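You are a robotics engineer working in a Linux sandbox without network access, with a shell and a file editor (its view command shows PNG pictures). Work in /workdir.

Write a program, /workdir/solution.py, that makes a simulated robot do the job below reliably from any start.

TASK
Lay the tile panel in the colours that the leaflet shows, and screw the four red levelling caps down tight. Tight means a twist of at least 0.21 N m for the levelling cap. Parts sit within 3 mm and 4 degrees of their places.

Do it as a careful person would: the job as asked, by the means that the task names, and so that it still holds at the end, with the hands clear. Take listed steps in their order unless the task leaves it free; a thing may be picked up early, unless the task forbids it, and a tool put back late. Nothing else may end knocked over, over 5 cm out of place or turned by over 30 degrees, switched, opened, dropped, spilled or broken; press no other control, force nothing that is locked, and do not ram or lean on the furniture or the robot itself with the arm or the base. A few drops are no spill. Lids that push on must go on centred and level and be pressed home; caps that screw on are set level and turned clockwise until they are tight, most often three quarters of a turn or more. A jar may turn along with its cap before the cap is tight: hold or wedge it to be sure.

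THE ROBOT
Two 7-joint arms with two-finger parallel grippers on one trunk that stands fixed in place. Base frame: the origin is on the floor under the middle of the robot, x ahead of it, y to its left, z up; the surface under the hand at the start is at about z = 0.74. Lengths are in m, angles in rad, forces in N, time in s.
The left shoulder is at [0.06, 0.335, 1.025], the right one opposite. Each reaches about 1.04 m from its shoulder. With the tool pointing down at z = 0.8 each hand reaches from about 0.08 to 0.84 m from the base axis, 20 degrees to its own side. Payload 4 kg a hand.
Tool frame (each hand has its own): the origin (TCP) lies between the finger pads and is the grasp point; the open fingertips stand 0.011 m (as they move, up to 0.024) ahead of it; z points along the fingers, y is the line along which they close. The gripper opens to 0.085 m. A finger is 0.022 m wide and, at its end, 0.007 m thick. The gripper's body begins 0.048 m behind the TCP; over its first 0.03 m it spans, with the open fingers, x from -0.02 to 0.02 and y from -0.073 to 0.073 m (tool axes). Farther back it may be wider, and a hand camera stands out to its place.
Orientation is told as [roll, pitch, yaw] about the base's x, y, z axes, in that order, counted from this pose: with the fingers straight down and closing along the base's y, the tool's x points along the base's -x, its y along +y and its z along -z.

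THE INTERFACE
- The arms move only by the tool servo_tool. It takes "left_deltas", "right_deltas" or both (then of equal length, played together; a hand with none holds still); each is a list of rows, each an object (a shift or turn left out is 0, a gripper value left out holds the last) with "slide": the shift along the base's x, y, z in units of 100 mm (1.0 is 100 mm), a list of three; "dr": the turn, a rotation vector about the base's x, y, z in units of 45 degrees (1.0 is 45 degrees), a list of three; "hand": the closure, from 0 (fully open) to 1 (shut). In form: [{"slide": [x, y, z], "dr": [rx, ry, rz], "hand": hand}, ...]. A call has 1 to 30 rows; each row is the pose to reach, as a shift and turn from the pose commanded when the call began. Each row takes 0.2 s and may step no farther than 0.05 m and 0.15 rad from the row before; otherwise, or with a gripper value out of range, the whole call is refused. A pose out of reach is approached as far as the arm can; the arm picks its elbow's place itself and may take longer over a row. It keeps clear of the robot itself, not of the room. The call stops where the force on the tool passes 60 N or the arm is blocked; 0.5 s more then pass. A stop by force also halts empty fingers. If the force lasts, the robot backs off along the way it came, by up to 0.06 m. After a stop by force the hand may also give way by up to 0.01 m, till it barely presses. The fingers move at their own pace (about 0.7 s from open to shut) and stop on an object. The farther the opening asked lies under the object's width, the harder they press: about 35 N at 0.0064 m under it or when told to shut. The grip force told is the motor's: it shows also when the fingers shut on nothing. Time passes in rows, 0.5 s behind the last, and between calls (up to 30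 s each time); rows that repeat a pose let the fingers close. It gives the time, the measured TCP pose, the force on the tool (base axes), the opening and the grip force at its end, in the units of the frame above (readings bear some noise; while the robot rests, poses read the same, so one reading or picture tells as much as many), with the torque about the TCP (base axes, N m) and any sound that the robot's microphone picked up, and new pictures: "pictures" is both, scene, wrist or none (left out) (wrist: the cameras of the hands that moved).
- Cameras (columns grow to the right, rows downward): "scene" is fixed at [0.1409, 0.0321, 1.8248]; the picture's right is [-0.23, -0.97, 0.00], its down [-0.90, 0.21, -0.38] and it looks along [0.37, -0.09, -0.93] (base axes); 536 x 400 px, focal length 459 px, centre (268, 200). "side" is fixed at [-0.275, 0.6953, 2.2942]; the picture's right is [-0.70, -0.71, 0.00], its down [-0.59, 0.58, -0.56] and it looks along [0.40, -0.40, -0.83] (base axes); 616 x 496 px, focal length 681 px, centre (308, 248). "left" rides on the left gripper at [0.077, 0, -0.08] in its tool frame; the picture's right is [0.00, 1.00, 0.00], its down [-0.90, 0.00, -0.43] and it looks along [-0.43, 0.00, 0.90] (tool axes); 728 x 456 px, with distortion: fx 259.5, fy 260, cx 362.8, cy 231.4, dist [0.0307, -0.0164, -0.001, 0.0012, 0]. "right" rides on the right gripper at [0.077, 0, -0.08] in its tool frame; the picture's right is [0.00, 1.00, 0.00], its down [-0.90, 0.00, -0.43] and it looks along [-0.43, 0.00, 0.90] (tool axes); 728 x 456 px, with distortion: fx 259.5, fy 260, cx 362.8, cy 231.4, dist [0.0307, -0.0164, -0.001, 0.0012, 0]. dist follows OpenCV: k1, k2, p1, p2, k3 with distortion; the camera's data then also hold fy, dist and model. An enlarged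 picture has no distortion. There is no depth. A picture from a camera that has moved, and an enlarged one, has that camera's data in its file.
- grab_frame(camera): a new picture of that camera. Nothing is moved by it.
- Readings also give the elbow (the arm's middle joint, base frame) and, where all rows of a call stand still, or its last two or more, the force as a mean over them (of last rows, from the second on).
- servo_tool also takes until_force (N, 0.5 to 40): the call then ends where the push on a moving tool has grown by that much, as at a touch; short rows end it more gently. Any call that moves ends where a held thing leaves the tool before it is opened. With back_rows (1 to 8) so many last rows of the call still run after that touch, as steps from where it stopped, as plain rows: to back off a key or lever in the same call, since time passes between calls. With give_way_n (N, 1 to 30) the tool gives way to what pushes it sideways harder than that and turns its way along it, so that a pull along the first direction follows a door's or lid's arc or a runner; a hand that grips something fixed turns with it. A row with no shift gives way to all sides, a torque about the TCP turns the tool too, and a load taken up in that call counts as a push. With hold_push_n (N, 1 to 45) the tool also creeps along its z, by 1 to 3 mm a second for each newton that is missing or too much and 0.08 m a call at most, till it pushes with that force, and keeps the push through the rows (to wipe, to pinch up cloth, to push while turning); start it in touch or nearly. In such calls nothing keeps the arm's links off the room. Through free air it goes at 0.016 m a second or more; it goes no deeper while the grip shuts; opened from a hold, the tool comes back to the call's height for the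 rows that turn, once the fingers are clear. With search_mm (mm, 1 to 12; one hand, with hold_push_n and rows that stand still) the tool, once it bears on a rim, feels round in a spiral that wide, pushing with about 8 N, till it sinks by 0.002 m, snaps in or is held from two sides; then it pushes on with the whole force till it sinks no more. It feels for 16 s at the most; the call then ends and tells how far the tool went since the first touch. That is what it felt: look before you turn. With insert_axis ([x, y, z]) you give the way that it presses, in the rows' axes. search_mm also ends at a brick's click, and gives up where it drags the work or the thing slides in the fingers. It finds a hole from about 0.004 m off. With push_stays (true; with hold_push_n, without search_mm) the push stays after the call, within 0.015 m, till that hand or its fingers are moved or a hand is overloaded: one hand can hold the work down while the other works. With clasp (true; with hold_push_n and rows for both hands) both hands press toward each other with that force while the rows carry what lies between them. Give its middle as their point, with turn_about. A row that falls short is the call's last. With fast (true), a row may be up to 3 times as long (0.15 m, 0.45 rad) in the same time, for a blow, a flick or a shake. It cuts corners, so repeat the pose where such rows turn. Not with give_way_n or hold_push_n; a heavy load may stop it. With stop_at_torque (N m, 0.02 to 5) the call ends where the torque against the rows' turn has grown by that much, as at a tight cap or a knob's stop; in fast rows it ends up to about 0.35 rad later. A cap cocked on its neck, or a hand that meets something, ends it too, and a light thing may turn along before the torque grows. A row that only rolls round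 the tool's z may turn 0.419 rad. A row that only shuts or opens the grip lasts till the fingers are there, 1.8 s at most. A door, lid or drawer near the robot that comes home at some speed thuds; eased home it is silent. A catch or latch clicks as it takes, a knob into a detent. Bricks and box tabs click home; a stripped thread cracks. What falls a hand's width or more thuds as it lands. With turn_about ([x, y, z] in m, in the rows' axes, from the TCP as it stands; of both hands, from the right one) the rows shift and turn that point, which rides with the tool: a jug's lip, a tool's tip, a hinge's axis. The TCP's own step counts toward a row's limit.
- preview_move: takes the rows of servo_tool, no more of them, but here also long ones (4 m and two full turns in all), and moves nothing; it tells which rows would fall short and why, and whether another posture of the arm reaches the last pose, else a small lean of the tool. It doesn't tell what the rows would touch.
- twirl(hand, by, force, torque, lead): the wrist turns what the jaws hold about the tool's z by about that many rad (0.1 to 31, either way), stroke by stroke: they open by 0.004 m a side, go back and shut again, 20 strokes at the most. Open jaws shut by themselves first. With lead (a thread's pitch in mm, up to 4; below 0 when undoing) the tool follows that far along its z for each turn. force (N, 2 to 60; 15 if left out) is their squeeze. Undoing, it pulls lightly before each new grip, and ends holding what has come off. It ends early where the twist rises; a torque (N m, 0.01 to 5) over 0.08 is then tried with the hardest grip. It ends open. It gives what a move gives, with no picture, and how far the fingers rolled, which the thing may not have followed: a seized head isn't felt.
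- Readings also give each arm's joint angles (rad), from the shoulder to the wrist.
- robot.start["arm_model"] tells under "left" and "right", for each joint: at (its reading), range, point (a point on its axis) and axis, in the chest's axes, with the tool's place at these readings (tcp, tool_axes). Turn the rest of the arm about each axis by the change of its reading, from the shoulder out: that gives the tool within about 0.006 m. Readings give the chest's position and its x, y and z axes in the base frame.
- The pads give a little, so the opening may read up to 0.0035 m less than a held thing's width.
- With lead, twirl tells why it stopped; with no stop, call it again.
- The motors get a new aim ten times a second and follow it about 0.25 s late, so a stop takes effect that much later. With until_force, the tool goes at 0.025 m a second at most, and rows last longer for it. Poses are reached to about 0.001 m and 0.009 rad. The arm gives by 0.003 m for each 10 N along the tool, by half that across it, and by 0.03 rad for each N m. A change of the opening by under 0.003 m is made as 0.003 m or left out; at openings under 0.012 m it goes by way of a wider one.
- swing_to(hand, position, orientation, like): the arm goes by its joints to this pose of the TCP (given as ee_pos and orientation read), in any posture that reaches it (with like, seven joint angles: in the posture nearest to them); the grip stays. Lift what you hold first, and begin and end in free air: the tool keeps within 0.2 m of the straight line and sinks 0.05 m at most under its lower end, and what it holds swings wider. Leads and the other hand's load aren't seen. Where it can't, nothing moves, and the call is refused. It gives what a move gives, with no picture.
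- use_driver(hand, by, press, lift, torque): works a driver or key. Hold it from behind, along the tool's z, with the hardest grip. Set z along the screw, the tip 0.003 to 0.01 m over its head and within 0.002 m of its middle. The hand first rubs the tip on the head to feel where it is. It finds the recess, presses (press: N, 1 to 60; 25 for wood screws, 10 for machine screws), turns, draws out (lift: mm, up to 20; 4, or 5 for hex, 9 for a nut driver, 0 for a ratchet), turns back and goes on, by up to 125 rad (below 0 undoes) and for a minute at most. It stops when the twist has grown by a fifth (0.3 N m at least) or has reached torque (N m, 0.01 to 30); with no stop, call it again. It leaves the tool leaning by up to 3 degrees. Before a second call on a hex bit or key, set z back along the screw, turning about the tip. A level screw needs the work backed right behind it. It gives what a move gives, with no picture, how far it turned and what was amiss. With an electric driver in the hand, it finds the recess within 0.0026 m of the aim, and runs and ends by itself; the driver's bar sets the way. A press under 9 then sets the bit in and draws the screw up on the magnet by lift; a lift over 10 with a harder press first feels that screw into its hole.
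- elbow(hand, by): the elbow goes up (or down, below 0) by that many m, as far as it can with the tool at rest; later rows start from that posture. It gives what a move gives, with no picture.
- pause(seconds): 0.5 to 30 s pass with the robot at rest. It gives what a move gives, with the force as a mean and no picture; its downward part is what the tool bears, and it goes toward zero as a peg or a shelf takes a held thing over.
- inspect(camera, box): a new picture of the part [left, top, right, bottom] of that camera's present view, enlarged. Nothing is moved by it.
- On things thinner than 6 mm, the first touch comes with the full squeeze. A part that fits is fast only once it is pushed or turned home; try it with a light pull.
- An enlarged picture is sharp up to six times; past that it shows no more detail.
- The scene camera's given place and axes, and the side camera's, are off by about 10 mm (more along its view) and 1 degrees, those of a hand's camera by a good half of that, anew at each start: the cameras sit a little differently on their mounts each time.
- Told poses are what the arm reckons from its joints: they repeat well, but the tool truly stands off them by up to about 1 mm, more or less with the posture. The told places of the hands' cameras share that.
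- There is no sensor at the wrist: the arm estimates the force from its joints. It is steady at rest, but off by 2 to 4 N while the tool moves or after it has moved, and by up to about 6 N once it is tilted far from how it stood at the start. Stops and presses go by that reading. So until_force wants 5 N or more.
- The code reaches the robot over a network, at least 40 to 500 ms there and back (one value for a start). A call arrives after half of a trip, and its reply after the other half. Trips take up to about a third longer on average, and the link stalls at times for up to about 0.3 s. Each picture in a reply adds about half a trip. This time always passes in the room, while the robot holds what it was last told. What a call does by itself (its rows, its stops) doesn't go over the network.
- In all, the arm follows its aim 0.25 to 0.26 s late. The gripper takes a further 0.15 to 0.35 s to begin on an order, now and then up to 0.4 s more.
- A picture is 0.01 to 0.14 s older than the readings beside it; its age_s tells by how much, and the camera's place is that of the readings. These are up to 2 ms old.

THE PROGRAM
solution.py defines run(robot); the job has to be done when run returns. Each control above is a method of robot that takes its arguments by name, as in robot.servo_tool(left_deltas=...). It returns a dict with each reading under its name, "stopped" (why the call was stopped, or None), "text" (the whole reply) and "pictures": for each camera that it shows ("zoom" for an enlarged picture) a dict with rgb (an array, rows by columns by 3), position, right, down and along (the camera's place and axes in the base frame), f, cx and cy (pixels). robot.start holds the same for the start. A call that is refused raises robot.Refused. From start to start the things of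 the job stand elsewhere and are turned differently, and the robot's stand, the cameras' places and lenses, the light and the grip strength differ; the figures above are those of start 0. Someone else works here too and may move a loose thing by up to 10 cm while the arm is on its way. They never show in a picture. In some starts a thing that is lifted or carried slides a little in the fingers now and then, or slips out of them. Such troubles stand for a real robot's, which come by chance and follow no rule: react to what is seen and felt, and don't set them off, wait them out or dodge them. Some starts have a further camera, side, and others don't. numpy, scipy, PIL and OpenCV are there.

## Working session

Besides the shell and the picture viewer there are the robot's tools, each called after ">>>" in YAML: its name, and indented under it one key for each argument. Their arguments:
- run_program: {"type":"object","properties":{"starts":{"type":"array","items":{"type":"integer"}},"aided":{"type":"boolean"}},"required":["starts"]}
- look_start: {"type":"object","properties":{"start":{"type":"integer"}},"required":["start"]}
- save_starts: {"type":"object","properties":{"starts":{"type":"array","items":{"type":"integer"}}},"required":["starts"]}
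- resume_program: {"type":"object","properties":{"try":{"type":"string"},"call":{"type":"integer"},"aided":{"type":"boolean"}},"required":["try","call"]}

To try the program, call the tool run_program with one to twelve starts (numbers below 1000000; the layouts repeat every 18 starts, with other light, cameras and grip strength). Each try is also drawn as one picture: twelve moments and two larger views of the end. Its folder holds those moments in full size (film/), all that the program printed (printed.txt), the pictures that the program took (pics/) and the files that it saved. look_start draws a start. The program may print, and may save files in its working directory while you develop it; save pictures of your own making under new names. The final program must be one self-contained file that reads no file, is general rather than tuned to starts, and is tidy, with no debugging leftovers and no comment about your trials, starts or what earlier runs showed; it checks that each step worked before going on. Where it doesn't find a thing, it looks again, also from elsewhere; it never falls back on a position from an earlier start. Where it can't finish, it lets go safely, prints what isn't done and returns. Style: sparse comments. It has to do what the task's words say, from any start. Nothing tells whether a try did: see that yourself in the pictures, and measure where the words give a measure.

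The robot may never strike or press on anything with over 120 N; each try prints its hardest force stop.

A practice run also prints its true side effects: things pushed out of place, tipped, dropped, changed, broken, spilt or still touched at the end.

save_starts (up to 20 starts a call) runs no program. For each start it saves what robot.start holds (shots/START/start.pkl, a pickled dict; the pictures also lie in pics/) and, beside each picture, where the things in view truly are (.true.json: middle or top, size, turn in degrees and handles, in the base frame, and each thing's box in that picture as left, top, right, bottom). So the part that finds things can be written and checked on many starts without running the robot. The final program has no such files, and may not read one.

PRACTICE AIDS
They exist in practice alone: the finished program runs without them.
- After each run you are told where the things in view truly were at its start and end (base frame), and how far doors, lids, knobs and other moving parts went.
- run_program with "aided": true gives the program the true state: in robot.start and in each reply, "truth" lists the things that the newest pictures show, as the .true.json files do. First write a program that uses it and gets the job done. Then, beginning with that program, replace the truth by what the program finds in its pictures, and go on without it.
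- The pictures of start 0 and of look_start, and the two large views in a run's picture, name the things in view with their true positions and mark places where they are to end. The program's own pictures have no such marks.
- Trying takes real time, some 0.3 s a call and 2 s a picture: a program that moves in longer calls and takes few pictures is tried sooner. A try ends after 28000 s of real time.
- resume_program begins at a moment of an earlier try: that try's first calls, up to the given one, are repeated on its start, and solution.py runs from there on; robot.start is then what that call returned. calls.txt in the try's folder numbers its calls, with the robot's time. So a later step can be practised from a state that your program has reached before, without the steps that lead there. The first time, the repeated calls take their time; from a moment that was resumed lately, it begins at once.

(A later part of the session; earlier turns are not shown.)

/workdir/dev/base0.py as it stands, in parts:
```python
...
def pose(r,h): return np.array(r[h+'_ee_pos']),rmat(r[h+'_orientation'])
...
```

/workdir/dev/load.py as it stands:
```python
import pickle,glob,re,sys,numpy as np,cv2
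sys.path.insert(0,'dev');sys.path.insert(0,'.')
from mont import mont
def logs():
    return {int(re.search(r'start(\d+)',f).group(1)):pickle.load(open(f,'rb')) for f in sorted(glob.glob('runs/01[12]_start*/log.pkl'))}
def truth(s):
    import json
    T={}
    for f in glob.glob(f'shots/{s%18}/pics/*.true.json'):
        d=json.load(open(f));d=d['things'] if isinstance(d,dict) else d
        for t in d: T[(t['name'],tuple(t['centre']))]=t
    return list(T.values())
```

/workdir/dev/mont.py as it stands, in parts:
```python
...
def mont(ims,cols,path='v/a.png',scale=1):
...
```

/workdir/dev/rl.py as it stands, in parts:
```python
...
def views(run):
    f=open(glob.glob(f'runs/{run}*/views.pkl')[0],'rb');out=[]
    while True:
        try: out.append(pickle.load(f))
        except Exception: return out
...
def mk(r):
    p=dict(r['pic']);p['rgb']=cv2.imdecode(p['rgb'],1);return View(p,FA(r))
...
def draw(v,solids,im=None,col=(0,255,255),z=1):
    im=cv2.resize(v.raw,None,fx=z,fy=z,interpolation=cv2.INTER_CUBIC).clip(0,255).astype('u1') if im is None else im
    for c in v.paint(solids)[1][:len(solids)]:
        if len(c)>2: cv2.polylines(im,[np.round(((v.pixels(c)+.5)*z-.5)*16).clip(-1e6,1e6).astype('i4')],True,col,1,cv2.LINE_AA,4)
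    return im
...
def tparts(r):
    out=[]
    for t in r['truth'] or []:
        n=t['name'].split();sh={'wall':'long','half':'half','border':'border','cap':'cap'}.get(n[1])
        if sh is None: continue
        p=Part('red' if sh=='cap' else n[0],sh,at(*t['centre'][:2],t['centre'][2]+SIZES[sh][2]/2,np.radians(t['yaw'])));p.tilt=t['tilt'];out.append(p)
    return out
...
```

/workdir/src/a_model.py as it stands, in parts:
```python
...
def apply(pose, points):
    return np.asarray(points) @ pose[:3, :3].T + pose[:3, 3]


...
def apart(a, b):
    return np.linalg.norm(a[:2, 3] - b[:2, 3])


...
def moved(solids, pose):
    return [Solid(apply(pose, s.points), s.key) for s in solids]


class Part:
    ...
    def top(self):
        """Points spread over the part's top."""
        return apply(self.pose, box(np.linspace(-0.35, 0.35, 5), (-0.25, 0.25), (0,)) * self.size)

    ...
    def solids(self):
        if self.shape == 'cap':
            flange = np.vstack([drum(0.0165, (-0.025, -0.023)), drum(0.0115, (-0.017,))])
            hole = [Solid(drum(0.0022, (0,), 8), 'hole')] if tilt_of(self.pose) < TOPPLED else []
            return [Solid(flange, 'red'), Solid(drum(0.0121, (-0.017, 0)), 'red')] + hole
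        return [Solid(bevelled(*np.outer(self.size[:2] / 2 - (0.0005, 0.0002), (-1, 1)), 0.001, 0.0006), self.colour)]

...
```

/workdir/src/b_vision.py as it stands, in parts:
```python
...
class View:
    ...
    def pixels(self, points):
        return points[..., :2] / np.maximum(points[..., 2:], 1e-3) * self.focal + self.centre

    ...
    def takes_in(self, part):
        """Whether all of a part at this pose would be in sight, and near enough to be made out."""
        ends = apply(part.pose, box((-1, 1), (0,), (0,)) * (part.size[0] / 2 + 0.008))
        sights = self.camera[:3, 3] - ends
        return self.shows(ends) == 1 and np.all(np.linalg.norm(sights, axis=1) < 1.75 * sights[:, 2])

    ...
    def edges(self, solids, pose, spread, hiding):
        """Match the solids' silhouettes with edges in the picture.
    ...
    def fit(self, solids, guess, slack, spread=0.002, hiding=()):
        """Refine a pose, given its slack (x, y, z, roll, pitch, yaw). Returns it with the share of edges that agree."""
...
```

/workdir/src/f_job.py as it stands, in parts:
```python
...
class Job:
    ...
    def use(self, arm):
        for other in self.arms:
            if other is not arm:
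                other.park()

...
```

```bash
cd /workdir; cat src/f_job.py
```

```text
def grips(part):
    """Poses that the part may take in the hand."""
    if part.shape == 'cap' and tilt_of(part.pose) > TOPPLED:
        across = (-tilt_of(part.pose), max(tilt_of(part.pose) - MOST_LEAN, 0))
        return [at(z=0.005 - fingertip(part.girth)) @ pitched(pitch) @ at(z=0.004) for pitch in across]
    if part.shape == 'cap':
        return [at(z=0.012 - fingertip(part.girth))]
    offsets = (0, -0.01, 0.01, -0.02, 0.02, -0.035, 0.035)
    return [at(x, 0, 0.005 - fingertip(part.girth)) for x in offsets if abs(x) < part.size[0] / 2 - 0.02]


def hand_poses(part, grip):
    count = 12 if part.shape == 'cap' else 2
    return [part.pose @ at(yaw=2 * np.pi * k / count) @ np.linalg.inv(grip) for k in range(count)]


def finger_room(hand, opening, things):
    """How far the fingertips stay from those of the things that stand higher than they do."""
    sides = np.outer((-1, 1), opening / 2 + np.array([0, 0.004, 0.008])).ravel()
    tips = apply(hand, box(np.linspace(-0.011, 0.011, 5), sides, (-fingertip(opening),)))
    return min([thing.clearance(tips).min() for thing in things if thing.top()[:, 2].max() > tips[:, 2].min() + 0.002], default=1)


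def strain(arm, hand, reach):
    """Zero for an easy pose, more near the arm's limits or the leaflet, infinite beyond them."""
    roll, stretch, room = abs(arm.roll_at(hand)), arm.stretch(hand), arm.room(hand)
    if roll > 2.6 or stretch > reach or room < 0.015:
        return np.inf
    return max(roll - 2.1, 0) + 30 * max(stretch - 0.705, 0.36 - stretch, 0) + 20 * max(0.045 - room, 0)


class Job:
    def __init__(self, robot):
        self.robot = robot
        self.arms = [Arm(robot, 'left'), Arm(robot, 'right')]
        self.table, self.board, self.leaflet, self.bare = TABLE_Z, None, None, None
        self.goals, self.laid, self.loose, self.failed = [], [], [], []
        self.tight = self.pulled = False

    def use(self, arm):
        for other in self.arms:
            if other is not arm:
                other.park()

    def studs(self, board):
        return [Part(None, 'stud', board @ at(u, v, STUD_TOP)) for u, v in STUDS]

    def things(self):
        """Everything that a finger could land on."""
        fixed = [Part(None, 'board', self.board)] + self.studs(self.board) + [part.within(self.board) for part in self.laid]
        return fixed + self.loose

    def on_board(self, part):
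        return Part(None, 'board', self.board).clearance(part.pose[:3, 3]) <= 0

    def carry_height(self, arm):
        """The tool's height at which what it holds clears everything on the table."""
        if arm.held is None:
            return self.table + PLATE_TOP + 0.075
        lowest = min(apply(arm.aim, arm.held.cover().points)[:, 2].min(), arm.aim[2, 3] - 0.025)
        return arm.aim[2, 3] - lowest + self.table + PLATE_TOP + (0.05 if arm.held.shape == 'cap' else HOVER)

    # Looking

    def overlook(self, arm, x, aside):
        return arm.look(at(x, aside * arm.side, self.table + 0.29, arm.side * np.pi / 2), FULL_OPENING)

    def spot_board(self, view, around, radius, hiding=()):
        rough = find_board(view, around, radius, [part for part in self.laid if part.shape != 'cap'], hiding)
        return view.fit(board_solids(self.laid), rough, (0.01, 0.01, 0.01, 0.02, 0.02, 0.03), 0.003, hiding)

    def follow_board(self, view, hiding=()):
        """Refine the board's pose. False if the picture does not show it where it was."""
        guess = at(*self.board[:2, 3], self.table + PLATE_TOP, yaw_of(self.board))
        pose, share = view.fit(board_solids(self.laid), guess, (0.003, 0.003, 0.0003, 0.001, 0.001, 0.02), 0.002, hiding)
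        if share > 0.45:
            self.board = pose
        return share > 0.45

    def refind_board(self, arm):
        """Look for the board from higher up."""
        for x, y in ((0, 0), (-0.06, 0.08), (-0.06, -0.08)):
            spot = self.reachable(arm, self.board[:2, 3] + (x, y), 0.62)
            view = arm.look(arm.rolled((*spot, self.table + 0.22), arm.side * (1 - 10 * y)))
            hiding = [arm.held.within(view.hand).cover()] if arm.held else []
            pose, share = self.spot_board(view, self.board, 0.14, hiding)
            if share > 0.4:
                self.board = pose
                if self.follow_board(view, hiding):
                    return view
        raise Stuck('the backer board was not found')

    @staticmethod
    def reachable(arm, spot, reach):
        away = spot - arm.shoulder[:2]
        return arm.shoulder[:2] + away * min(1, reach / np.linalg.norm(away))

    def calibrate(self, arm):
        """Find the board, and from several views of it the true place of the hand's camera. Returns the overview."""
        for x, y in ((0.55, 0.02), (0.6, 0.1), (0.5, -0.06), (0.55, 0.02)):
            overview = self.overlook(arm, x, y)
            pose, share = self.spot_board(overview, at(x + 0.03, y * arm.side, self.table + PLATE_TOP), 0.22)
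            if share < 0.4:
                continue
            rgb, seen = overview.overhead(pose, (0.1, 0.06), 0.002)
            cast = np.median(rgb[seen], axis=0) * arm.cast
            arm.cast = np.float32(cast / cast.mean())
            views, poses = [overview], [pose]
            spot = (*self.reachable(arm, pose[:2, 3], 0.6), self.table + 0.12)
            for roll, lean, toward in ((2.3, 0.3, -0.8), (0.9, -0.3, -0.8), (-0.6, 0.3, 0.8), (-2.1, -0.3, 0.8)):
                toward += arm.bearing(at(*spot))
                view = arm.look(leaning(arm.rolled(spot, roll), lean * np.array([-np.sin(toward), np.cos(toward), 0])))
                pose, share = self.spot_board(view, poses[0], 0.03)
                if share > 0.4:
                    views.append(view)
                    poses.append(pose)
            if len(views) > 3:
                told = arm.mount
                arm.mount, self.board = calibrate(views, poses)
                if abs(self.board[2, 3] - PLATE_TOP - TABLE_Z) < 0.02:
                    self.table = self.board[2, 3] - PLATE_TOP
                    if all(self.follow_board(view) for view in views[::-1]):
                        return overview
                arm.mount = told
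        raise Stuck('the backer board was not found')

    def read_leaflet(self, arm):
        for x, y in ((0.58, 0.08), (0.55, -0.04), (0.6, 0.16), (0.5, 0.05)):
            view = arm.look(leaning(at(x, y, self.table + 0.31), (0, -0.6, 0)))
            outline = find_leaflet(view, self.board)
            if outline is None:
                continue
            self.leaflet = outline
            for each in self.arms:
                each.leaflet = outline
            where = view.pixels(apply(np.linalg.inv(view.camera), np.c_[outline, np.full(len(outline), self.table)]))
            corners = np.clip([where.min(0) - 12, where.max(0) + 12], 0, view.shape[::-1])
            colours = read_pattern(self.robot.inspect(camera=arm.name, box=corners.astype(int).ravel().tolist())['pictures']['zoom'])
            if colours:
                tiles = [Part(colour, shape, at(u, v, SIZES[shape][2])) for colour, (shape, u, v) in zip(colours, SEATS)]
                caps = [Part('red', 'cap', at(u, v, SIZES['long'][2] + SIZES['cap'][2])) for u, v in STUDS]
                self.goals = tiles + caps
                return
        raise Stuck('the leaflet could not be read')

    def parts_in(self, view):
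        """The loose parts in a picture."""
        laid, plate = [part.within(self.board) for part in self.laid], self.table + PLATE_TOP
        parts = [part for part in find_parts(view, (self.table, self.table + SUPPLY_TOP), laid) if not self.on_board(part)]
        if Part(None, 'board', self.board).clearance(view.hand[:3, 3]) < 0.12:
            levels = (plate, plate + SPACER_TOP, plate + SIZES['long'][2])
            parts += [part for part in find_parts(view, levels, laid)
                      if self.on_board(part) and not any(part.overlaps(other) for other in parts)]
        return [part for part in parts if any(arm.stretch(part.pose) < 0.85 for arm in self.arms) and part.pose[0, 3] > 0.22
                and cv2.pointPolygonTest(self.leaflet, tuple(part.pose[:2, 3]), True) < -0.01]

    def note(self, view):
        """Bring the list of loose parts up to date with a picture."""
        found = self.parts_in(view)
        gone = [part for part in self.loose if apart(part.pose, view.hand) < 0.06 and view.takes_in(part)]
        self.loose = found + [part for part in self.loose if part not in gone and not any(part.overlaps(new) for new in found)]

    def take_stock(self, views):
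        sightings = [(apart(part.pose, view.camera), part) for view in views for part in self.parts_in(view)]
        self.loose = []
        for _, part in sorted(sightings, key=lambda sighting: sighting[0]):
            if not any(part.overlaps(other) for other in self.loose):
                self.loose.append(part)

    def survey(self, shift):
        """Look over the whole table again, each time from somewhat different places."""
        views = []
        for arm in self.arms:
            self.use(arm)
            views += [self.overlook(arm, 0.53 + shift, y) for y in (0.44, 0.24, 0.02)]
            if not self.follow_board(views[-1]):
                self.refind_board(arm)
        self.take_stock(views)

    def prepare(self):
        views = []
        for arm in self.arms[::-1]:
            views += [self.overlook(arm, x, y) for x, y in ((0.6, 0.24), (0.55, 0.42))]
            arm.park()
        for arm in self.arms[::-1]:
            self.use(arm)
            views.append(self.calibrate(arm))
        self.read_leaflet(self.arms[0])
        self.bare = bare_table(views[-2:], at(*MAP_MIDDLE, self.table), MAP_HALF, MAP_STEP)
        self.take_stock(views)

    # Planning

    def seat_options(self, arm, goal, grip, board):
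        """The hand's poses that put a part held in this grip into its place, each with its cost."""
        options, studs = [], self.studs(board)
        hands = hand_poses(goal.placed(levelled(board @ goal.pose)), grip)
        for hand in hands:
            cost = strain(arm, hand, 0.715) + 2 * tilt_of(hand) + (np.inf if tilt_of(hand) > 0.25 else 0)
            if goal.shape == 'cap':
                there = apart(hand, arm.aim) < 0.02
                cost += 3 * abs(arm.roll_at(hand) - arm.roll()) if there else 0.3 * abs(arm.side * arm.roll_at(hand) + 1.9)
                cost += np.inf if min(map(arm.room, hands)) < 0.015 else 0
            else:
                room = finger_room(hand, goal.girth + 0.002, studs)
                cost += 0.05 * abs(arm.roll_at(hand) - arm.roll()) + (np.inf if room < 0.002 else 100 * max(0.006 - room, 0))
            options.append((cost, hand))
        return options

    def seat_cost(self, arm, goal, grip, board):
        return min(cost for cost, _ in self.seat_options(arm, goal, grip, board))

    def seat_pose(self, arm, goal):
        cost, hand = min(self.seat_options(arm, goal, arm.held.pose, self.board), key=lambda option: option[0])
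        return hand if np.isfinite(cost) else None

    def hardship(self, arm, hand):
        """The cost of a pose near the table: the arm's limits, a long turn, a hand that leans low."""
        outline = apply(hand, HAND_OUTLINE)
        floor = self.table + np.where(Part(None, 'board', self.board).clearance(outline) < 0.05, 0.065, 0.04)
        cost = strain(arm, hand, 0.765) + 0.05 * abs(arm.roll_at(hand) - arm.roll()) + 5 * abs(hand[2, 1]) + tilt_of(hand)
        return cost + 100 * max((floor - outline[:, 2]).max(), 0) if tilt_of(hand) < MOST_LEAN + 0.05 else np.inf

    def plan(self, goal, parts, arms):
        """The easiest way to take a part for this place: arm, part, the hand's pose and its opening. Or None."""
        options = []
        for arm, part in itertools.product(arms, filter(goal.like, parts)):
            others = [thing for thing in self.things() if thing is not part and apart(thing.pose, part.pose) < 0.3]
            for grip in grips(part):
                onward = min(self.seat_cost(arm, goal, grip, self.board), 4) + 6 * abs(grip[0, 3] + 0.003)
                for hand in hand_poses(part, grip):
                    cost = onward + self.hardship(arm, hand)
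                    if not np.isfinite(cost):
                        continue
                    room, gap = max((min(gap, finger_room(hand, part.girth + 2 * gap, others)), gap)
                                    for gap in (0.007, 0.005, 0.003, 0.002))
                    cost += 300 * max(0.004 - room, 0) + 6 * (room < 0.0005) - 20 * self.on_board(part)
                    cost += sum(1.5 for tried in self.failed if abs(tried - hand).max() < 0.2 and apart(tried, hand) < 0.007)
                    options.append((cost, arm, part, hand, part.girth + 2 * gap))
        return min(options, key=lambda option: option[0])[1:] if options else None

    def free_spots(self, part, arms):
        """Poses on the table with room for the part and for fingers, the best first."""
        xs, ys = (m + np.arange(-round(h / MAP_STEP), round(h / MAP_STEP) + 1) * MAP_STEP for m, h in zip(MAP_MIDDLE, MAP_HALF))
        grid = np.stack(np.broadcast_arrays(xs, ys[:, None], self.table), -1)
        blocked = np.float32(~self.bare + 20 * sum(thing.clearance(grid) < 0.003 for thing in self.things()))
        far = sum(np.maximum(np.linalg.norm(grid[..., :2] - arm.shoulder[:2], axis=-1) - 0.69, 0) for arm in arms)
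        offsets = np.arange(-35, 36) * MAP_STEP
        around = np.stack(np.broadcast_arrays(offsets, offsets[:, None], 0.0), -1)
        spots = []
        for yaw in np.arange(12) * np.pi / 12:
            distance = part.placed(at(yaw=yaw)).clearance(around)
            kernel = np.float32((distance < 0.006) + (distance < 0.016) + 0.03 * (distance < 0.035))
            costs = cv2.filter2D(blocked, -1, kernel / kernel.sum(), borderType=cv2.BORDER_REPLICATE)
            costs = (costs + 5 * far + 0.1 * abs(grid[..., 1]))[::3, ::3]
            for index in np.argsort(costs, axis=None)[:15]:
                spots.append((costs.flat[index], at(*grid[::3, ::3].reshape(-1, 3)[index] + (0, 0, part.size[2]), yaw)))
        return [pose for _, pose in sorted(spots, key=lambda spot: spot[0])]

    # Handling

    def fetch(self, goal):
        """Get a part for this place into a hand. Returns that arm."""
        surveys = iter((0.0, 0.05, -0.05))
        for _ in range(12):
            plan = self.plan(goal, self.loose, self.arms)
            if plan is None:
                shift = next(surveys, None)
                if shift is None:
                    break
                self.survey(shift)
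                continue
            arm, part, hand, _ = plan
            self.use(arm)
            self.note(arm.look(at(*part.pose[:2, 3], self.table + 0.1 + 0.02 * self.on_board(part), yaw_of(hand)), FULL_OPENING))
            near = [other for other in self.loose if apart(other.pose, part.pose) < 0.02 and other.like(goal) and other is not part]
            if near:
                plan = self.plan(goal, near, [arm])
                if plan and self.pick(*plan):
                    return arm
            else:
                self.loose = [other for other in self.loose if other is not part]
                self.note(arm.look(at(*self.reachable(arm, part.pose[:2, 3], 0.64), self.table + 0.22, yaw_of(hand))))
        raise Stuck(f'no {goal} could be picked up')

    def pick(self, arm, part, hand, opening):
        hand = arm.eased(hand)
        above = hand @ at(z=0.026 if part.shape == 'cap' else 0.016)
        arm.move(transform(above[:3, :3], (*above[:2, 3], max(arm.aim[2, 3], above[2, 3]))), opening)
        arm.move(above)
        if arm.lower(hand, 0.003) < 0.003:
            arm.grip(part.girth - SQUEEZE)
            if abs(arm.width() - part.girth) < 0.004:
                seen = np.linalg.inv(arm.measured()) @ part.pose
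                arm.held = part.placed(at(seen[0, 3], 0, seen[2, 3]) @ pitched(pitch_of(seen)))
                self.loose.remove(part)
                arm.lift(self.carry_height(arm))
                arm.held = fit_held(arm.look(), arm.held)
                return True
            arm.grip(max(opening, arm.width() + 0.004))
        self.failed.append(hand)
        arm.lift(self.carry_height(arm))
        return False

    def release(self, arm, gap):
        girth, arm.held = arm.held.girth, None
        arm.grip(girth + 2 * gap)
        arm.lift(self.carry_height(arm))

    def set_down(self, arm, goal):
        """Put the held part on the table, where the arm that reaches its place can take it afresh.

        A cap that lies across the fingers is let go so nearly upright that it settles on its flange.
        """
        taker = min(self.arms, key=lambda each: min(self.seat_cost(each, goal, grip, self.board) for grip in grips(goal)))
        grip = at(*arm.held.pose[:3, 3]) @ pitched(np.clip(pitch_of(arm.held.pose), -MOST_LEAN, 0.25))
        for spot in self.free_spots(arm.held, (arm, taker)):
            part = goal.placed(spot)
            hand = min(hand_poses(part, grip), key=lambda pose: self.hardship(arm, pose))
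            if self.hardship(arm, hand) == np.inf or any(apart(tried, hand) < 0.03 for tried in self.failed):
                continue
            if not arm.move(raised(hand, max(self.carry_height(arm) - hand[2, 3], 0.06))):
                arm.move(raised(hand, 0.03))
                if arm.lower(arm.eased(raised(hand, -0.003)), 0.006) < 0.015:
                    self.loose.append(part)
                    self.release(arm, 0.007 if goal.shape == 'cap' else 0.002)
                    return
            self.failed.append(hand)
            arm.lift(self.carry_height(arm))
        raise Stuck(f'there is no room to hand over the {goal}')

    def hover(self, arm, goal):
        """Line the held part up over its place. Returns the hand's pose with the part seated, or None."""
        hand = self.seat_pose(arm, goal)
        for _ in range(5):
            if hand is None:
                return None
            view = arm.look(raised(hand, HOVER))
            arm.held = fit_held(view, arm.held)
            found = self.follow_board(view, [arm.held.within(view.hand).cover()])
            if not found:
                self.refind_board(arm)
            before, hand = hand, self.seat_pose(arm, goal)
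            if found and hand is not None and apart(before, hand) < 0.006 and abs(before - hand).max() < 0.05:
                return hand
        return None

    def put_in(self, arm, goal):
        """Lower the held part into its place. False if it is still in the hand."""
        for attempt in range(3):
            hand = self.hover(arm, goal)
            if hand is None:
                break
            beside = [np.sign(goal.pose[1, 3] - v) for u, v in STUDS if 0 < goal.clearance([u, v, 0]) < 0.003]
            arm.move(at(*self.board[:2, 1] * 0.0015 * sum(beside)) @ raised(hand, HOVER - 0.004))
            if goal.shape == 'cap':
                if arm.lower(hand, 0.01) < 0.01:
                    self.tight = self.screw(arm)
                    return True
            elif arm.lower(raised(hand, -0.002), 0.009) < 0.01:
                self.release(arm, 0.002)
                return True
            arm.lift(self.carry_height(arm))
        return False

    def screw(self, arm):
        """Run the cap down in long strokes of the wrist, then tighten it. True if it came tight."""
        cap, arm.held = arm.held.within(arm.aim), None
        axis, left = cap.pose[:3, 3] - cap.pose[:3, 2] * 0.02, FREE_TURNS * 2 * np.pi
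        height = cap.pose[2, 3] - grips(cap)[0][2, 3]
        while True:
            angle = min(2.3 - arm.side * arm.roll(), left)
            stopped = arm.spin(axis, -angle, PITCH, stop_at_torque=TORQUE)
            left, height = left - angle, height - angle * PITCH / (2 * np.pi)
            arm.grip(cap.girth + 0.012)
            arm.follow(steps(arm.aim, at(*axis[:2], height, yaw_of(arm.aim))))
            arm.spin(axis, np.floor((arm.side * arm.roll() + 2.3) / LOBE) * LOBE, 0)
            if stopped or left < 0.01:
                break
            arm.grip(cap.girth - SQUEEZE)
        for _ in range(3):
            stopped = arm.call('twirl', hand=arm.name, by=12, force=15, torque=TORQUE, lead=PITCH * 1000)
            arm.aim = arm.measured()
            if stopped:
                break
        arm.lift(self.carry_height(arm))
        return 'twist' in (stopped or '')

    def seated(self, view, goal):
        """Whether the picture shows the part in its place."""
        expected = goal.within(self.board)
        found = fit_part(view, expected, [expected.pose[2, 3] - goal.size[2]])
        off = np.linalg.inv(expected.pose) @ found.pose
        turned = 0 if goal.shape == 'cap' else abs(yaw_of(off))
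        return found.share > 0.45 and np.linalg.norm(off[:3, 3]) < 0.0025 and max(turned, tilt_of(off)) < 0.05

    def check(self, arm, goal, pose=None):
        """Look at a place from close by. True if its part is in it."""
        view = arm.look(pose)
        if not self.follow_board(view, [goal.within(self.board).cover()]):
            view = self.refind_board(arm)
        return self.seated(view, goal)

    def install(self, goal):
        for _ in range(10):
            self.pull_near()
            self.tight = False
            try:
                arm = self.fetch(goal)
                if not self.put_in(arm, goal):
                    self.set_down(arm, goal)
                    continue
            except Dropped as drop:
                arm, = drop.args
                arm.held = None
                arm.lift(self.carry_height(arm))
            there = apart(arm.aim, self.board @ goal.pose) < 0.06
            if there and (self.tight or goal.shape != 'cap') and self.check(arm, goal):
                self.laid.append(goal)
                self.failed = []
                return
            self.note(arm.look(at(*self.reachable(arm, arm.aim[:2, 3], 0.68), self.table + 0.2, yaw_of(arm.aim)), FULL_OPENING))
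        raise Stuck(f'the {goal} would not go into its place')

    # Moving the board

    def shortfall(self, spare):
        """The shift along one of the board's axes that brings every empty place within reach."""
        axes = np.vstack([self.board[:3, :2].T, -self.board[:3, :2].T])
        toward = axes[np.argmin(axes[:, 0])] * (1, 1, 0)
        for distance in np.arange(0, 0.16, 0.01):
            board = at(*toward * (distance - spare)) @ self.board
            if all(any(self.seat_cost(arm, goal, grip, board) < 2 for arm in self.arms for grip in grips(goal))
                   for goal in self.goals if goal not in self.laid):
                return toward * (distance + 0.01) * (distance > 0)
        raise Stuck('the board is out of reach')

    def pull_near(self, spare=0.0):
        """Pull the board by its batten till an arm reaches every empty place."""
        holds = [at(u, BATTEN_Y, fingertip(BATTEN_WIDTH), yaw) for u in (0, -0.066, 0.066, -0.15, 0.15) for yaw in (0, np.pi)]
        opening = BATTEN_WIDTH + 0.01
        for _ in range(6):
            shift = self.shortfall(spare)
            if not shift.any():
                return
            arm, hold = min(itertools.product(self.arms, holds),
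                            key=lambda pair: strain(pair[0], self.board @ pair[1], 0.75) + 3 * abs(pair[1][0, 3]))
            self.use(arm)
            if self.follow_board(arm.look(raised(levelled(self.board @ hold), 0.055), opening)):
                hand = arm.eased(levelled(self.board @ hold))
                arm.move(raised(hand, 0.015))
                arm.lower(raised(hand, -0.003), 0.006)
                arm.grip(0)
                if abs(arm.width() - BATTEN_WIDTH) < 0.004:
                    arm.follow(steps(arm.aim, at(*shift) @ arm.aim, 0.005))
                    self.board = at(*(arm.measured() - hand)[:2, 3]) @ self.board
                    arm.follow(steps(arm.aim, at(*(arm.measured() - arm.aim)[:2, 3]) @ arm.aim))
                arm.grip(opening)
                arm.lift(self.carry_height(arm))
            self.refind_board(arm)
            self.pulled = True
        raise Stuck('the board could not be pulled within reach')

    def push_back(self, home):
        """Push the board back to where it stood, with the open fingers against its edge."""
        for _ in range(3):
            axes = np.vstack([self.board[:3, :2].T, -self.board[:3, :2].T]) * (1, 1, 0)
            away = axes[np.argmax(axes[:, 0])]
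            distance = away @ (home - self.board)[:3, 3]
            if distance < 0.015:
                return
            spot = self.board[:3, 3] - away * (abs(self.board[:3, :2].T @ away) @ PLATE_HALF + 0.025)
            height, ahead = self.table + 0.01 + fingertip(FULL_OPENING), at(*away * (distance + 0.018))
            hands = [at(*spot[:2], height, np.arctan2(away[1], away[0]) + yaw) for yaw in (0, np.pi)]
            arm, hand = min(itertools.product(self.arms, hands), key=lambda pair: strain(pair[0], ahead @ pair[1], 0.75))
            self.use(arm)
            arm.move(raised(hand, 0.09), FULL_OPENING)
            arm.move(raised(hand, 0.025))
            if arm.lower(hand, 0.006) < 0.006:
                arm.follow(steps(arm.aim, ahead @ arm.aim, 0.005), until_force=35)
                self.board = at(*(arm.measured() - hand)[:2, 3] - away[:2] * 0.014) @ self.board
                arm.move(at(*away * -0.02) @ arm.aim)
            arm.lift(self.carry_height(arm))
            self.refind_board(arm)

    # The whole job

    def review(self):
        """Look the panel over and strike off what is not in its place. True if all is well."""
        arm = min(self.arms, key=lambda each: apart(each.aim, self.board))
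        view = self.refind_board(arm)
        amiss = []
        for part in [part for part in self.laid if not self.seated(view, part)]:
            hands = [raised(hand, 0.07) for hand in hand_poses(part.within(self.board), grips(part)[0])]
            options = sorted(itertools.product(self.arms, hands), key=lambda pair: strain(*pair, 0.78) + 0.5 * (pair[0] is not arm))
            for arm, hand in options[:2]:
                self.use(arm)
                if self.check(arm, part, hand):
                    break
            else:
                amiss.append(part)
        if amiss:
            self.laid = [part for part in self.laid if part not in amiss]
            self.note(self.refind_board(arm))
        return not amiss

    def work(self):
        self.prepare()
        home = self.board
        self.pull_near(spare=0.005)
        for goals in (self.goals[:len(SEATS)], self.goals):
            for _ in range(3):
                for goal in goals:
                    if goal not in self.laid:
                        self.install(goal)
                if self.review():
                    break
        if self.pulled:
            self.push_back(home)

    def stand_clear(self):
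        for arm in self.arms:
            if arm.held:
                part, arm.held = arm.held, None
                arm.lower(raised(arm.aim, self.table + 0.02 - arm.aim[2, 3]), 0.2)
                arm.grip(part.girth + 0.006)
            arm.lift(self.carry_height(arm))
            arm.park()


def run(robot):
    job = Job(robot)
    try:
        job.work()
    except (Stuck, robot.Refused) as trouble:
        print(f'Stopped: {trouble}.')
    job.stand_clear()
    missing = [str(goal) for goal in job.goals if goal not in job.laid]
    if missing or not job.goals:
        print('Not done:', ', '.join(missing) or 'the whole panel')
    else:
        print('The panel is laid and its four caps are tight.')
```

```bash
cd /workdir; ls runs | tail -20; cat dev/u6.py; echo ------; cat dev/u7.py; echo -----; cat dev/mont.py; grep -n "view 3[5-9]\|seated" runs/020_start218/trace.txt | head -30
```

```text
012_start123
012_start125
013_start0
013_start3
014_start204
014_start210
015_start204
016_start222
016_start223
016_start228
016_start231
017_start222
018_start222
019_start222
020_start217
020_start218
020_start220
020_start221
020_start224
020_start225
exec(open('dev/rl.py').read());from mont import mont
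ims=[]
V=views('016_start228')
for i in (42,43):
    r=V[i];v=mk(r);h=Part(*r['held'])
    g=fit_held(v,h);pose=v.hand@g.pose
    z=3
    im=cv2.resize(v.raw,None,fx=z,fy=z,interpolation=cv2.INTER_CUBIC).clip(0,255).astype('u1')
    pts,pl,w,e=v.edges(h.solids(),pose,0.0005,())
    for c in v.pixels(apply(np.linalg.inv(v.camera)@pose,pts)): cv2.circle(im,tuple(np.round((c+.5)*z-.5).astype(int)),1,(255,0,0),-1)
    ims.append(im[500:1300,363*z-260:363*z+260])
mont(ims,2)
# held fits against truth
for run in sorted(glob.glob('runs/016*')):
    V=views(run[5:]);o=[]
    for r in V:
        if r['who'] in('pick','hover') and r['held']:
            v=mk(r);T=[t for t in tparts(r) if apart(t.pose,v.hand)<0.05 and t.pose[2,3]>0.79]
            if not T: continue
            g=fit_held(v,Part(*r['held']));t=np.linalg.inv(v.hand)@T[0].pose
            o.append('%s%s%+.1f'%(g.colour[0],g.shape[0],(g.pose-t)[0,3]*1000))
    print(run,' '.join(o))
------
exec(open('dev/rl.py').read())
D=[]
for run in sorted(glob.glob('runs/016*')+glob.glob('runs/014*')):
    V=views(run[5:])
    for r in V:
        if r['who'] in('pick','hover') and r['held'] and r['held'][1]!='cap':
            v=mk(r);T=[t for t in tparts(r) if apart(t.pose,v.hand)<0.05 and t.pose[2,3]>0.79]
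            if not T: continue
            if r['who']=='pick': h=Part(*r['held'])
            D.append((v,h,(np.linalg.inv(v.hand)@T[0].pose)[0,3]))
e=np.array([h.pose[0,3]-t for v,h,t in D])*1000;print(len(D),'prior rms %.2f max %.1f'%(np.sqrt((e**2).mean()),abs(e).max()),np.sort(abs(e))[-8:].round(1))
def body(p,d): return [Solid(bevelled(*np.outer(p.size[:2]/2,(-1,1)),d,0.0012),p.colour)]
for name,S in (('top',lambda p:p.solids()),('both6',lambda p:body(p,0.006)+p.solids()),('both7.5',lambda p:body(p,0.0075)+p.solids())):
  for sp in (0.002,0.0012):
    F=[[v.fit(S(h),v.hand@h.pose@at(x),(0.01, 0.001, 1e-4, 1e-4, 5e-4, 0.002),sp) for x in (0,-0.003,0.003,-0.006,0.006)] for v,h,t in D]
    for pen in (0,0.02,0.04):
        e=[];q=[]
        for (v,h,t),f in zip(D,F):
            c=[((np.linalg.inv(v.hand)@p)[0,3],s) for p,s in f]
            x,s=max(c,key=lambda k:k[1]-pen*min(abs(k[0]-h.pose[0,3])*1000,4));e.append((x-t)*1000);q.append(s)
        e=np.array(e);print(name,sp,pen,'rms %.2f'%np.sqrt((e**2).mean()),np.sort(abs(e))[-6:].round(1),'q',np.percentile(q,[0,10,50]).round(2))
-----
import pickle,sys,numpy as np,cv2
from PIL import Image
def mont(ims,cols,path='v/a.png',scale=1):
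    h=max(i.shape[0] for i in ims);w=max(i.shape[1] for i in ims)
    rows=(len(ims)+cols-1)//cols;M=np.zeros((rows*h,cols*w,3),'u1')
    for k,i in enumerate(ims):
        if i.ndim==2: i=np.dstack([i]*3)
        M[k//cols*h:k//cols*h+i.shape[0],k%cols*w:k%cols*w+i.shape[1]]=np.clip(i,0,255)
    if scale!=1: M=cv2.resize(M,None,fx=scale,fy=scale,interpolation=cv2.INTER_AREA if scale<1 else cv2.INTER_CUBIC)
    Image.fromarray(M).save(path)
60: 122.7   seated green long tile True [ 0.4  0.5 -0.   0.  -0.   1.8] 0.94
78: 157.2   seated white long tile True [ 0.4  0.4 -0.   0.  -0.   2.7] 0.96
136: 334.5  view 35 fetch right [0.5167 -0.2781 0.8401 y1.564 t0.004] q7 -1.53 res [ 0.  -0.1 -0.4] call 157
140: 349.9  view 36 pick right [0.5211 -0.2750 0.8287 y-1.623 t0.003] q7 0.94 res [0.2 0.1 0.4] call 163
143: 355.4  view 37 hover right [0.5103 0.1889 0.8280 y-1.066 t0.002] q7 1.01 res [-0.2 -0.4 -0.1] call 165
148: 367.1  view 38 check right [0.5105 0.1896 0.8361 y-1.068 t0.002] q7 1.02 res [-0.2  0.  -0.4] call 170
150: 367.1   seated white half tile False [ -3.6   0.3   1.6   1.3 -68.3   4. ] 0.77
151: 369.5  view 39 install right [0.5032 0.1809 0.9414 y-1.068 t0.002] q7 1.07 res [0.1 0.2 0.6] call 172
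```

```bash
cd /workdir; cat > dev/w1.py <<'E'
exec(open('dev/rl.py').read());from mont import mont
ims=[]
for run,i in (('020_start218',38),('020_start218',24),('020_start218',28)):
    V=views(run);r=V[i];v=mk(r)
    T=sorted([t for t in tparts(r) if t.shape=='half'],key=lambda t:apart(t.pose,v.hand))[0]
    z=3
    im=cv2.resize(v.raw,None,fx=z,fy=z,interpolation=cv2.INTER_CUBIC).clip(0,255).astype('u1')
    im2=draw(v,moved(T.solids(),T.pose),im.copy(),(0,0,255),z)
    c=v.pixels(apply(np.linalg.inv(v.camera),T.pose[:3,3]))*z
    x,y=int(c[0]),int(np.clip(c[1],300,1368-300))
    ims+= [im[y-300:y+300,x-300:x+300],im2[y-300:y+300,x-300:x+300]]
    print(T.pose[:3,3],T.tilt)
mont(ims[0::2]+ims[1::2],3)
E
python3 dev/w1.py
```

```text
[0.51  0.19  0.773] 0
[ 0.515 -0.277  0.761] 0
[ 0.514 -0.276  0.761] 0
```

View /workdir/v/a.png

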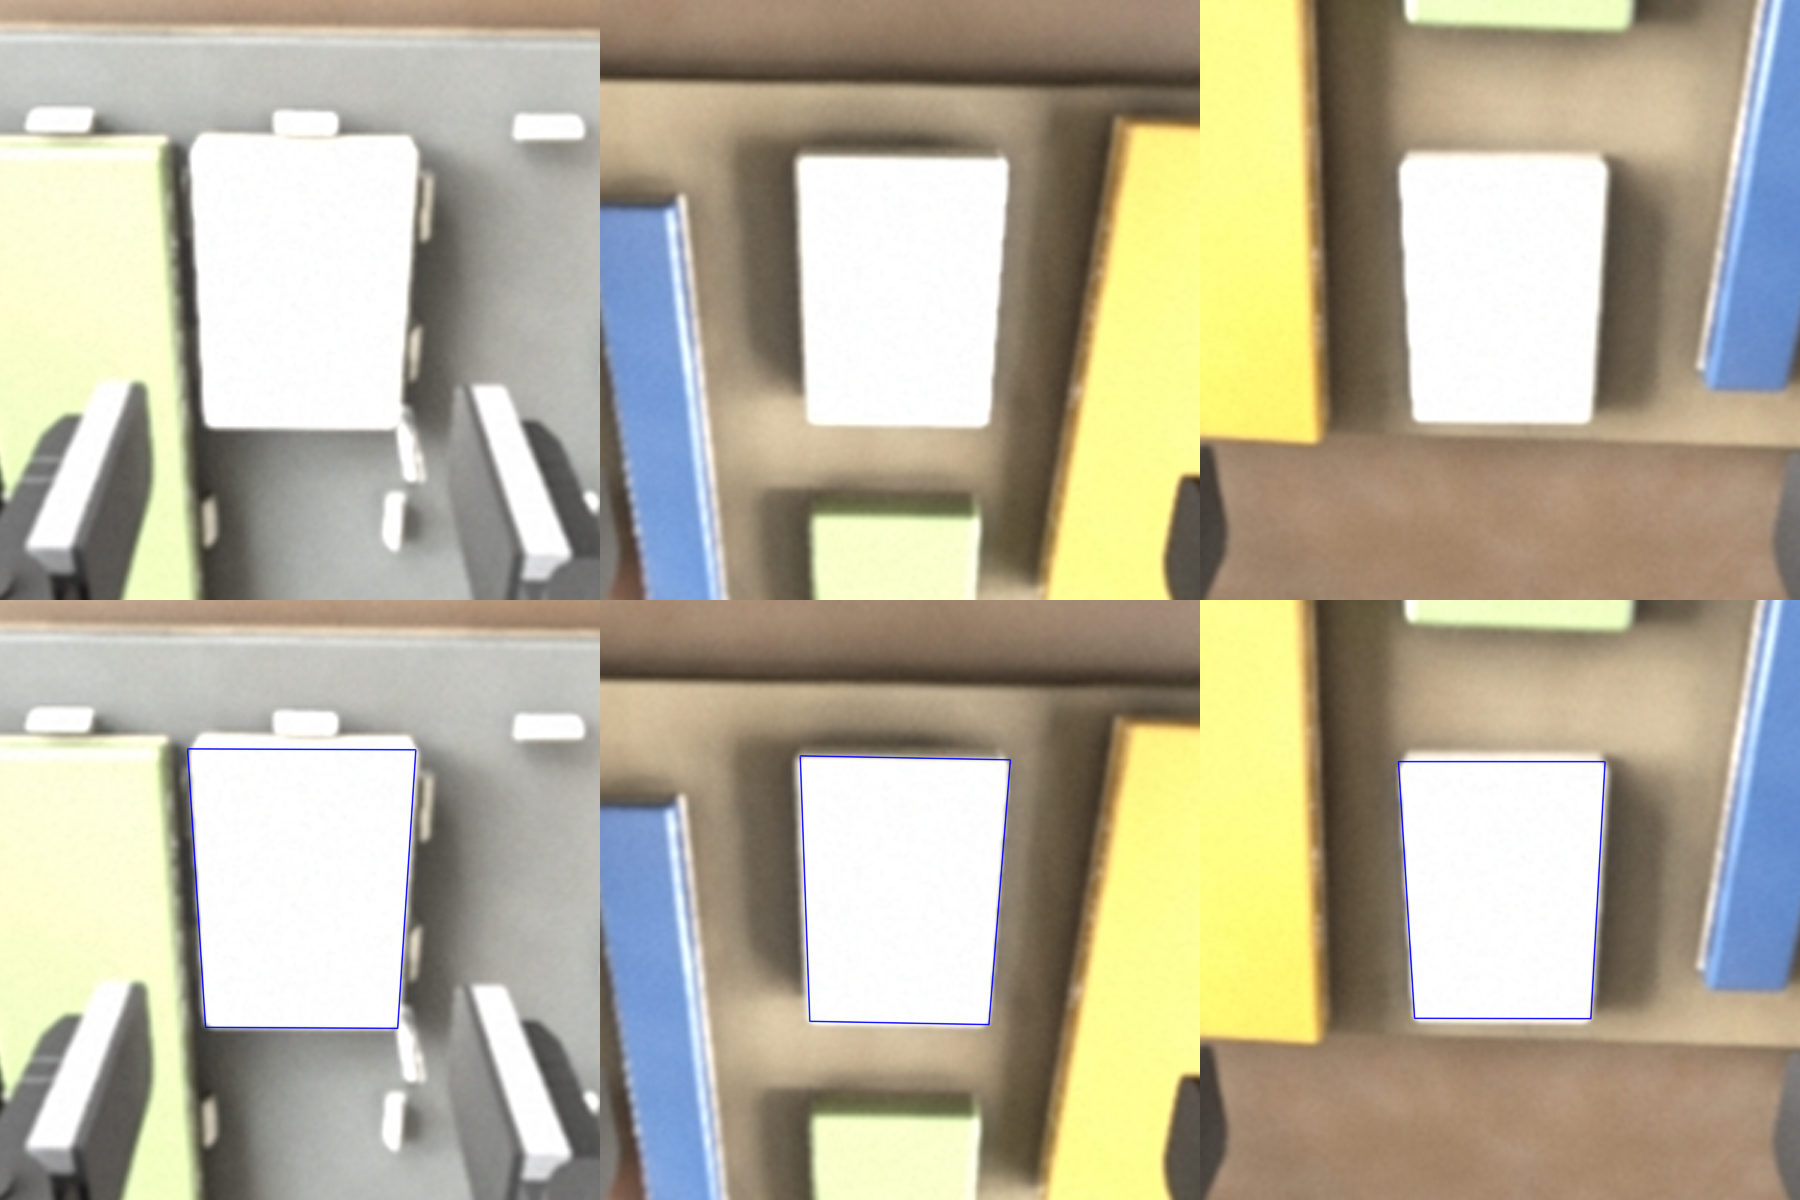

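```bash
cd /workdir; cat > dev/data.py <<'E'
exec(open('dev/rl.py').read())
import os
def dataset(pats=('013*','014*','016*','020*'),who=('fetch','check')):
    D=[]
    for run in sorted(sum((glob.glob('runs/'+p) for p in pats),[])):
        for r in views(run[5:]):
            if r['who'] in who and r['mount'] is not None:
                v=mk(r)
                if v.hand[2,3]>0.88: continue
                T=[t for t in tparts(r) if apart(t.pose,v.hand)<0.04 and t.shape!='cap']
                if T: D.append((run[5:],r,v,min(T,key=lambda t:apart(t.pose,v.hand))))
    return D
E
cat > dev/w2.py <<'E'
exec(open('dev/data.py').read())
D=dataset();print(len(D))
R={}
for run,r,v,t in D:
    if t.tilt>1: continue
    S=t.solids();p,q=v.fit(S,t.pose,(0.01,0.01,1e-4,5e-4,5e-4,0.1),0.002)
    pts,pl,w,e=v.edges(S,p,0.001,())
    P=apply(np.linalg.inv(v.camera)@p,pts);miss=np.sum(P*pl,1)
    n=pl@(np.linalg.inv(v.camera)@p)[:3,:3]
    side=abs(n[:,1])>0.9
    out=-miss*np.sign(n[:,1]*pts[:,1])/P[:,2]*v.focal[0]
    a,b=side&(pts[:,1]>0),side&(pts[:,1]<0)
    if a.sum()<3 or b.sum()<3: continue
    o=(np.median(out[a])+np.median(out[b]))/2
    c=v.pixels(apply(np.linalg.inv(v.camera),t.top())).astype('f4')
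    col=np.median(cv2.remap(v.raw,c[None],None,1)[0],0)
    R.setdefault((run,r['hand'][0],t.colour[0]),[]).append((o,*col))
for c in 'wgyb':
    for k,x in R.items():
        if k[2]==c: x=np.array(x);print(k,len(x),'%.2f +- %.2f'%(x[:,0].mean(),x[:,0].std()),x[:,1:].mean(0).round())
E
python3 dev/w2.py | awk '{print}' | sed 's/_start/ /' | cut -c1-70 | head -120
```

```text
251
('014 204', 'l', 'w') 3 0.14 +- 0.01 [239. 224. 209.]
('014 204', 'r', 'w') 1 0.44 +- 0.00 [218. 213. 204.]
('014 210', 'l', 'w') 3 0.14 +- 0.06 [255. 251. 242.]
('014 210', 'r', 'w') 1 0.32 +- 0.00 [253. 248. 233.]
('016 222', 'l', 'w') 2 0.02 +- 0.07 [247. 248. 247.]
('016 222', 'r', 'w') 1 0.20 +- 0.00 [239. 235. 226.]
('016 223', 'l', 'w') 4 -0.06 +- 0.06 [214. 212. 203.]
('016 223', 'r', 'w') 1 0.08 +- 0.00 [243. 237. 218.]
('016 228', 'l', 'w') 2 -0.10 +- 0.04 [236. 234. 229.]
('016 228', 'r', 'w') 1 0.07 +- 0.00 [225. 226. 227.]
('016 231', 'l', 'w') 2 0.13 +- 0.01 [255. 254. 236.]
('016 231', 'r', 'w') 1 0.28 +- 0.00 [245. 243. 230.]
('020 217', 'l', 'w') 6 0.30 +- 0.08 [212. 203. 195.]
('020 217', 'r', 'w') 4 0.29 +- 0.06 [218. 215. 207.]
('020 218', 'l', 'w') 7 0.19 +- 0.06 [253. 251. 246.]
('020 218', 'r', 'w') 19 0.56 +- 0.13 [255. 255. 255.]
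('020 220', 'l', 'w') 7 -0.20 +- 0.07 [201. 202. 197.]
('020 220', 'r', 'w') 2 0.08 +- 0.09 [208. 202. 190.]
('020 221', 'l', 'w') 6 -0.06 +- 0.10 [238. 235. 227.]
('020 221', 'r', 'w') 1 0.11 +- 0.00 [249. 251. 247.]
('020 224', 'l', 'w') 2 0.10 +- 0.12 [192. 184. 179.]
('020 224', 'r', 'w') 2 0.05 +- 0.18 [202. 216. 223.]
('020 225', 'r', 'w') 5 0.25 +- 0.04 [251. 248. 244.]
('020 225', 'l', 'w') 2 0.04 +- 0.15 [182. 188. 185.]
('014 204', 'l', 'g') 2 0.01 +- 0.01 [184. 188. 128.]
('014 204', 'r', 'g') 2 0.30 +- 0.02 [162. 174. 120.]
('014 210', 'l', 'g') 9 0.03 +- 0.03 [214. 219. 153.]
('014 210', 'r', 'g') 1 0.11 +- 0.00 [205. 213. 148.]
('016 222', 'l', 'g') 3 -0.21 +- 0.01 [187. 206. 154.]
('016 222', 'r', 'g') 1 0.06 +- 0.00 [183. 195. 145.]
('016 223', 'l', 'g') 3 -0.21 +- 0.06 [158. 172. 118.]
('016 223', 'r', 'g') 1 -0.19 +- 0.00 [193. 205. 143.]
('016 228', 'l', 'g') 2 -0.14 +- 0.03 [194. 213. 160.]
('016 228', 'r', 'g') 1 -0.07 +- 0.00 [150. 168. 126.]
('016 231', 'l', 'g') 3 -0.07 +- 0.10 [209. 221. 149.]
('020 217', 'l', 'g') 7 0.14 +- 0.06 [162. 169. 123.]
('020 218', 'l', 'g') 2 0.11 +- 0.03 [199. 213. 160.]
('020 220', 'l', 'g') 4 -0.25 +- 0.06 [143. 159. 113.]
('020 220', 'r', 'g') 2 -0.20 +- 0.13 [165. 177. 126.]
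('020 221', 'l', 'g') 4 -0.10 +- 0.05 [179. 192. 144.]
('020 221', 'r', 'g') 3 -0.07 +- 0.11 [194. 213. 164.]
('020 224', 'l', 'g') 5 -0.07 +- 0.08 [126. 136.  97.]
('020 224', 'r', 'g') 11 -0.05 +- 0.05 [155. 182. 145.]
('020 225', 'r', 'g') 4 0.03 +- 0.08 [197. 212. 151.]
('020 225', 'l', 'g') 2 -0.05 +- 0.21 [135. 155. 111.]
('014 204', 'r', 'y') 1 0.28 +- 0.00 [196. 156.  64.]
('014 210', 'r', 'y') 1 0.10 +- 0.00 [252. 212. 107.]
('016 222', 'r', 'y') 1 0.11 +- 0.00 [231. 195.  96.]
('016 223', 'r', 'y') 1 0.05 +- 0.00 [232. 193.  84.]
('016 228', 'r', 'y') 1 -0.10 +- 0.00 [198. 168.  81.]
('016 231', 'l', 'y') 1 -0.02 +- 0.00 [245. 201.  88.]
('020 217', 'l', 'y') 2 0.19 +- 0.02 [196. 156.  76.]
('020 217', 'r', 'y') 1 0.34 +- 0.00 [189. 150.  65.]
('020 220', 'r', 'y') 2 -0.08 +- 0.00 [188. 153.  70.]
('020 221', 'r', 'y') 2 0.04 +- 0.02 [233. 204. 114.]
('020 224', 'l', 'y') 2 0.00 +- 0.05 [166. 128.  64.]
('020 225', 'r', 'y') 2 0.05 +- 0.20 [247. 199.  89.]
('014 204', 'r', 'b') 9 0.22 +- 0.05 [ 67.  94. 137.]
('014 204', 'l', 'b') 1 0.03 +- 0.00 [ 71.  93. 128.]
('016 222', 'r', 'b') 2 0.05 +- 0.01 [ 74. 106. 151.]
('016 222', 'l', 'b') 1 0.02 +- 0.00 [ 95. 130. 180.]
('016 223', 'r', 'b') 2 -0.11 +- 0.10 [ 88. 121. 160.]
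('016 223', 'l', 'b') 2 -0.18 +- 0.05 [ 58.  82. 116.]
('016 228', 'r', 'b') 2 -0.22 +- 0.04 [ 60.  90. 139.]
('016 228', 'l', 'b') 1 -0.22 +- 0.00 [ 75. 109. 157.]
('016 231', 'r', 'b') 2 0.00 +- 0.02 [ 88. 113. 149.]
('016 231', 'l', 'b') 1 0.13 +- 0.00 [ 96. 122. 158.]
('020 217', 'r', 'b') 4 0.11 +- 0.08 [ 86. 105. 143.]
('020 220', 'r', 'b') 4 -0.10 +- 0.05 [ 72.  94. 128.]
('020 221', 'r', 'b') 5 -0.11 +- 0.08 [102. 133. 179.]
('020 225', 'r', 'b') 4 -0.02 +- 0.15 [ 82. 119. 174.]
```

```bash
cd /workdir; cat > dev/w3.py <<'E'
exec(open('dev/rl.py').read())
import matplotlib; matplotlib.use('Agg')
E
python3 -c "import matplotlib" ; cat > dev/w3.py <<'E'
exec(open('dev/rl.py').read())
R=[]
for run in sorted(sum((glob.glob('runs/'+p) for p in ('014*','016*','020*')),[])):
    V=views(run[5:])
    for r in V:
        if r['mount'] is None or r['who'] in('pick','hover','read_leaflet'): continue
        v=mk(r);last=[x for x in V if x['hand']==r['hand']][-1];v.arm.cast=last['cast'];v.arm.mount=last['mount']
        for t in tparts(r):
            if t.shape=='cap' or t.tilt>5 or not v.takes_in(t): continue
            c=v.pixels(apply(np.linalg.inv(v.camera),t.top())).astype('f4')
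            raw=cv2.remap(cv2.blur(v.raw,(3,3)),c[None],None,1)[0];rgb=raw/v.arm.cast;log=np.log(rgb+2)
            for k in range(len(raw)): R.append((t.colour[0],run[5:],r['i'],log[k,0]-log[k,1],log[k,2]-log[k,1],*raw[k]))
pickle.dump(R,open('dev/col.pkl','wb'))
im=np.full((900,900,3),255,'u1')
f=lambda w,c:(int((w+0.5)*900),int((0.45-c)*600))
for x in np.arange(-0.5,0.5,0.1): cv2.line(im,f(x,1),f(x,-2),(220,220,220) if abs(x)>.01 else (0,0,0))
for y in np.arange(-1.1,0.5,0.1): cv2.line(im,f(-1,y),f(1,y),(220,220,220) if abs(y)>.01 else (0,0,0))
for x in R:
    sat=max(x[5:])>250
    cv2.circle(im,f(x[3],x[4]),1,{'g':((0,160,0),(0,255,200)),'y':((200,150,0),(255,0,0)),'w':((120,120,120),(200,0,200)),'b':((0,0,255),(0,200,255))}[x[0]][int(sat)],-1)
from PIL import Image;Image.fromarray(im).save('v/a.png')
E
python3 dev/w3.py
```

```text
Traceback (most recent call last):
  File "<string>", line 1, in <module>
    import matplotlib
ModuleNotFoundError: No module named 'matplotlib'
```

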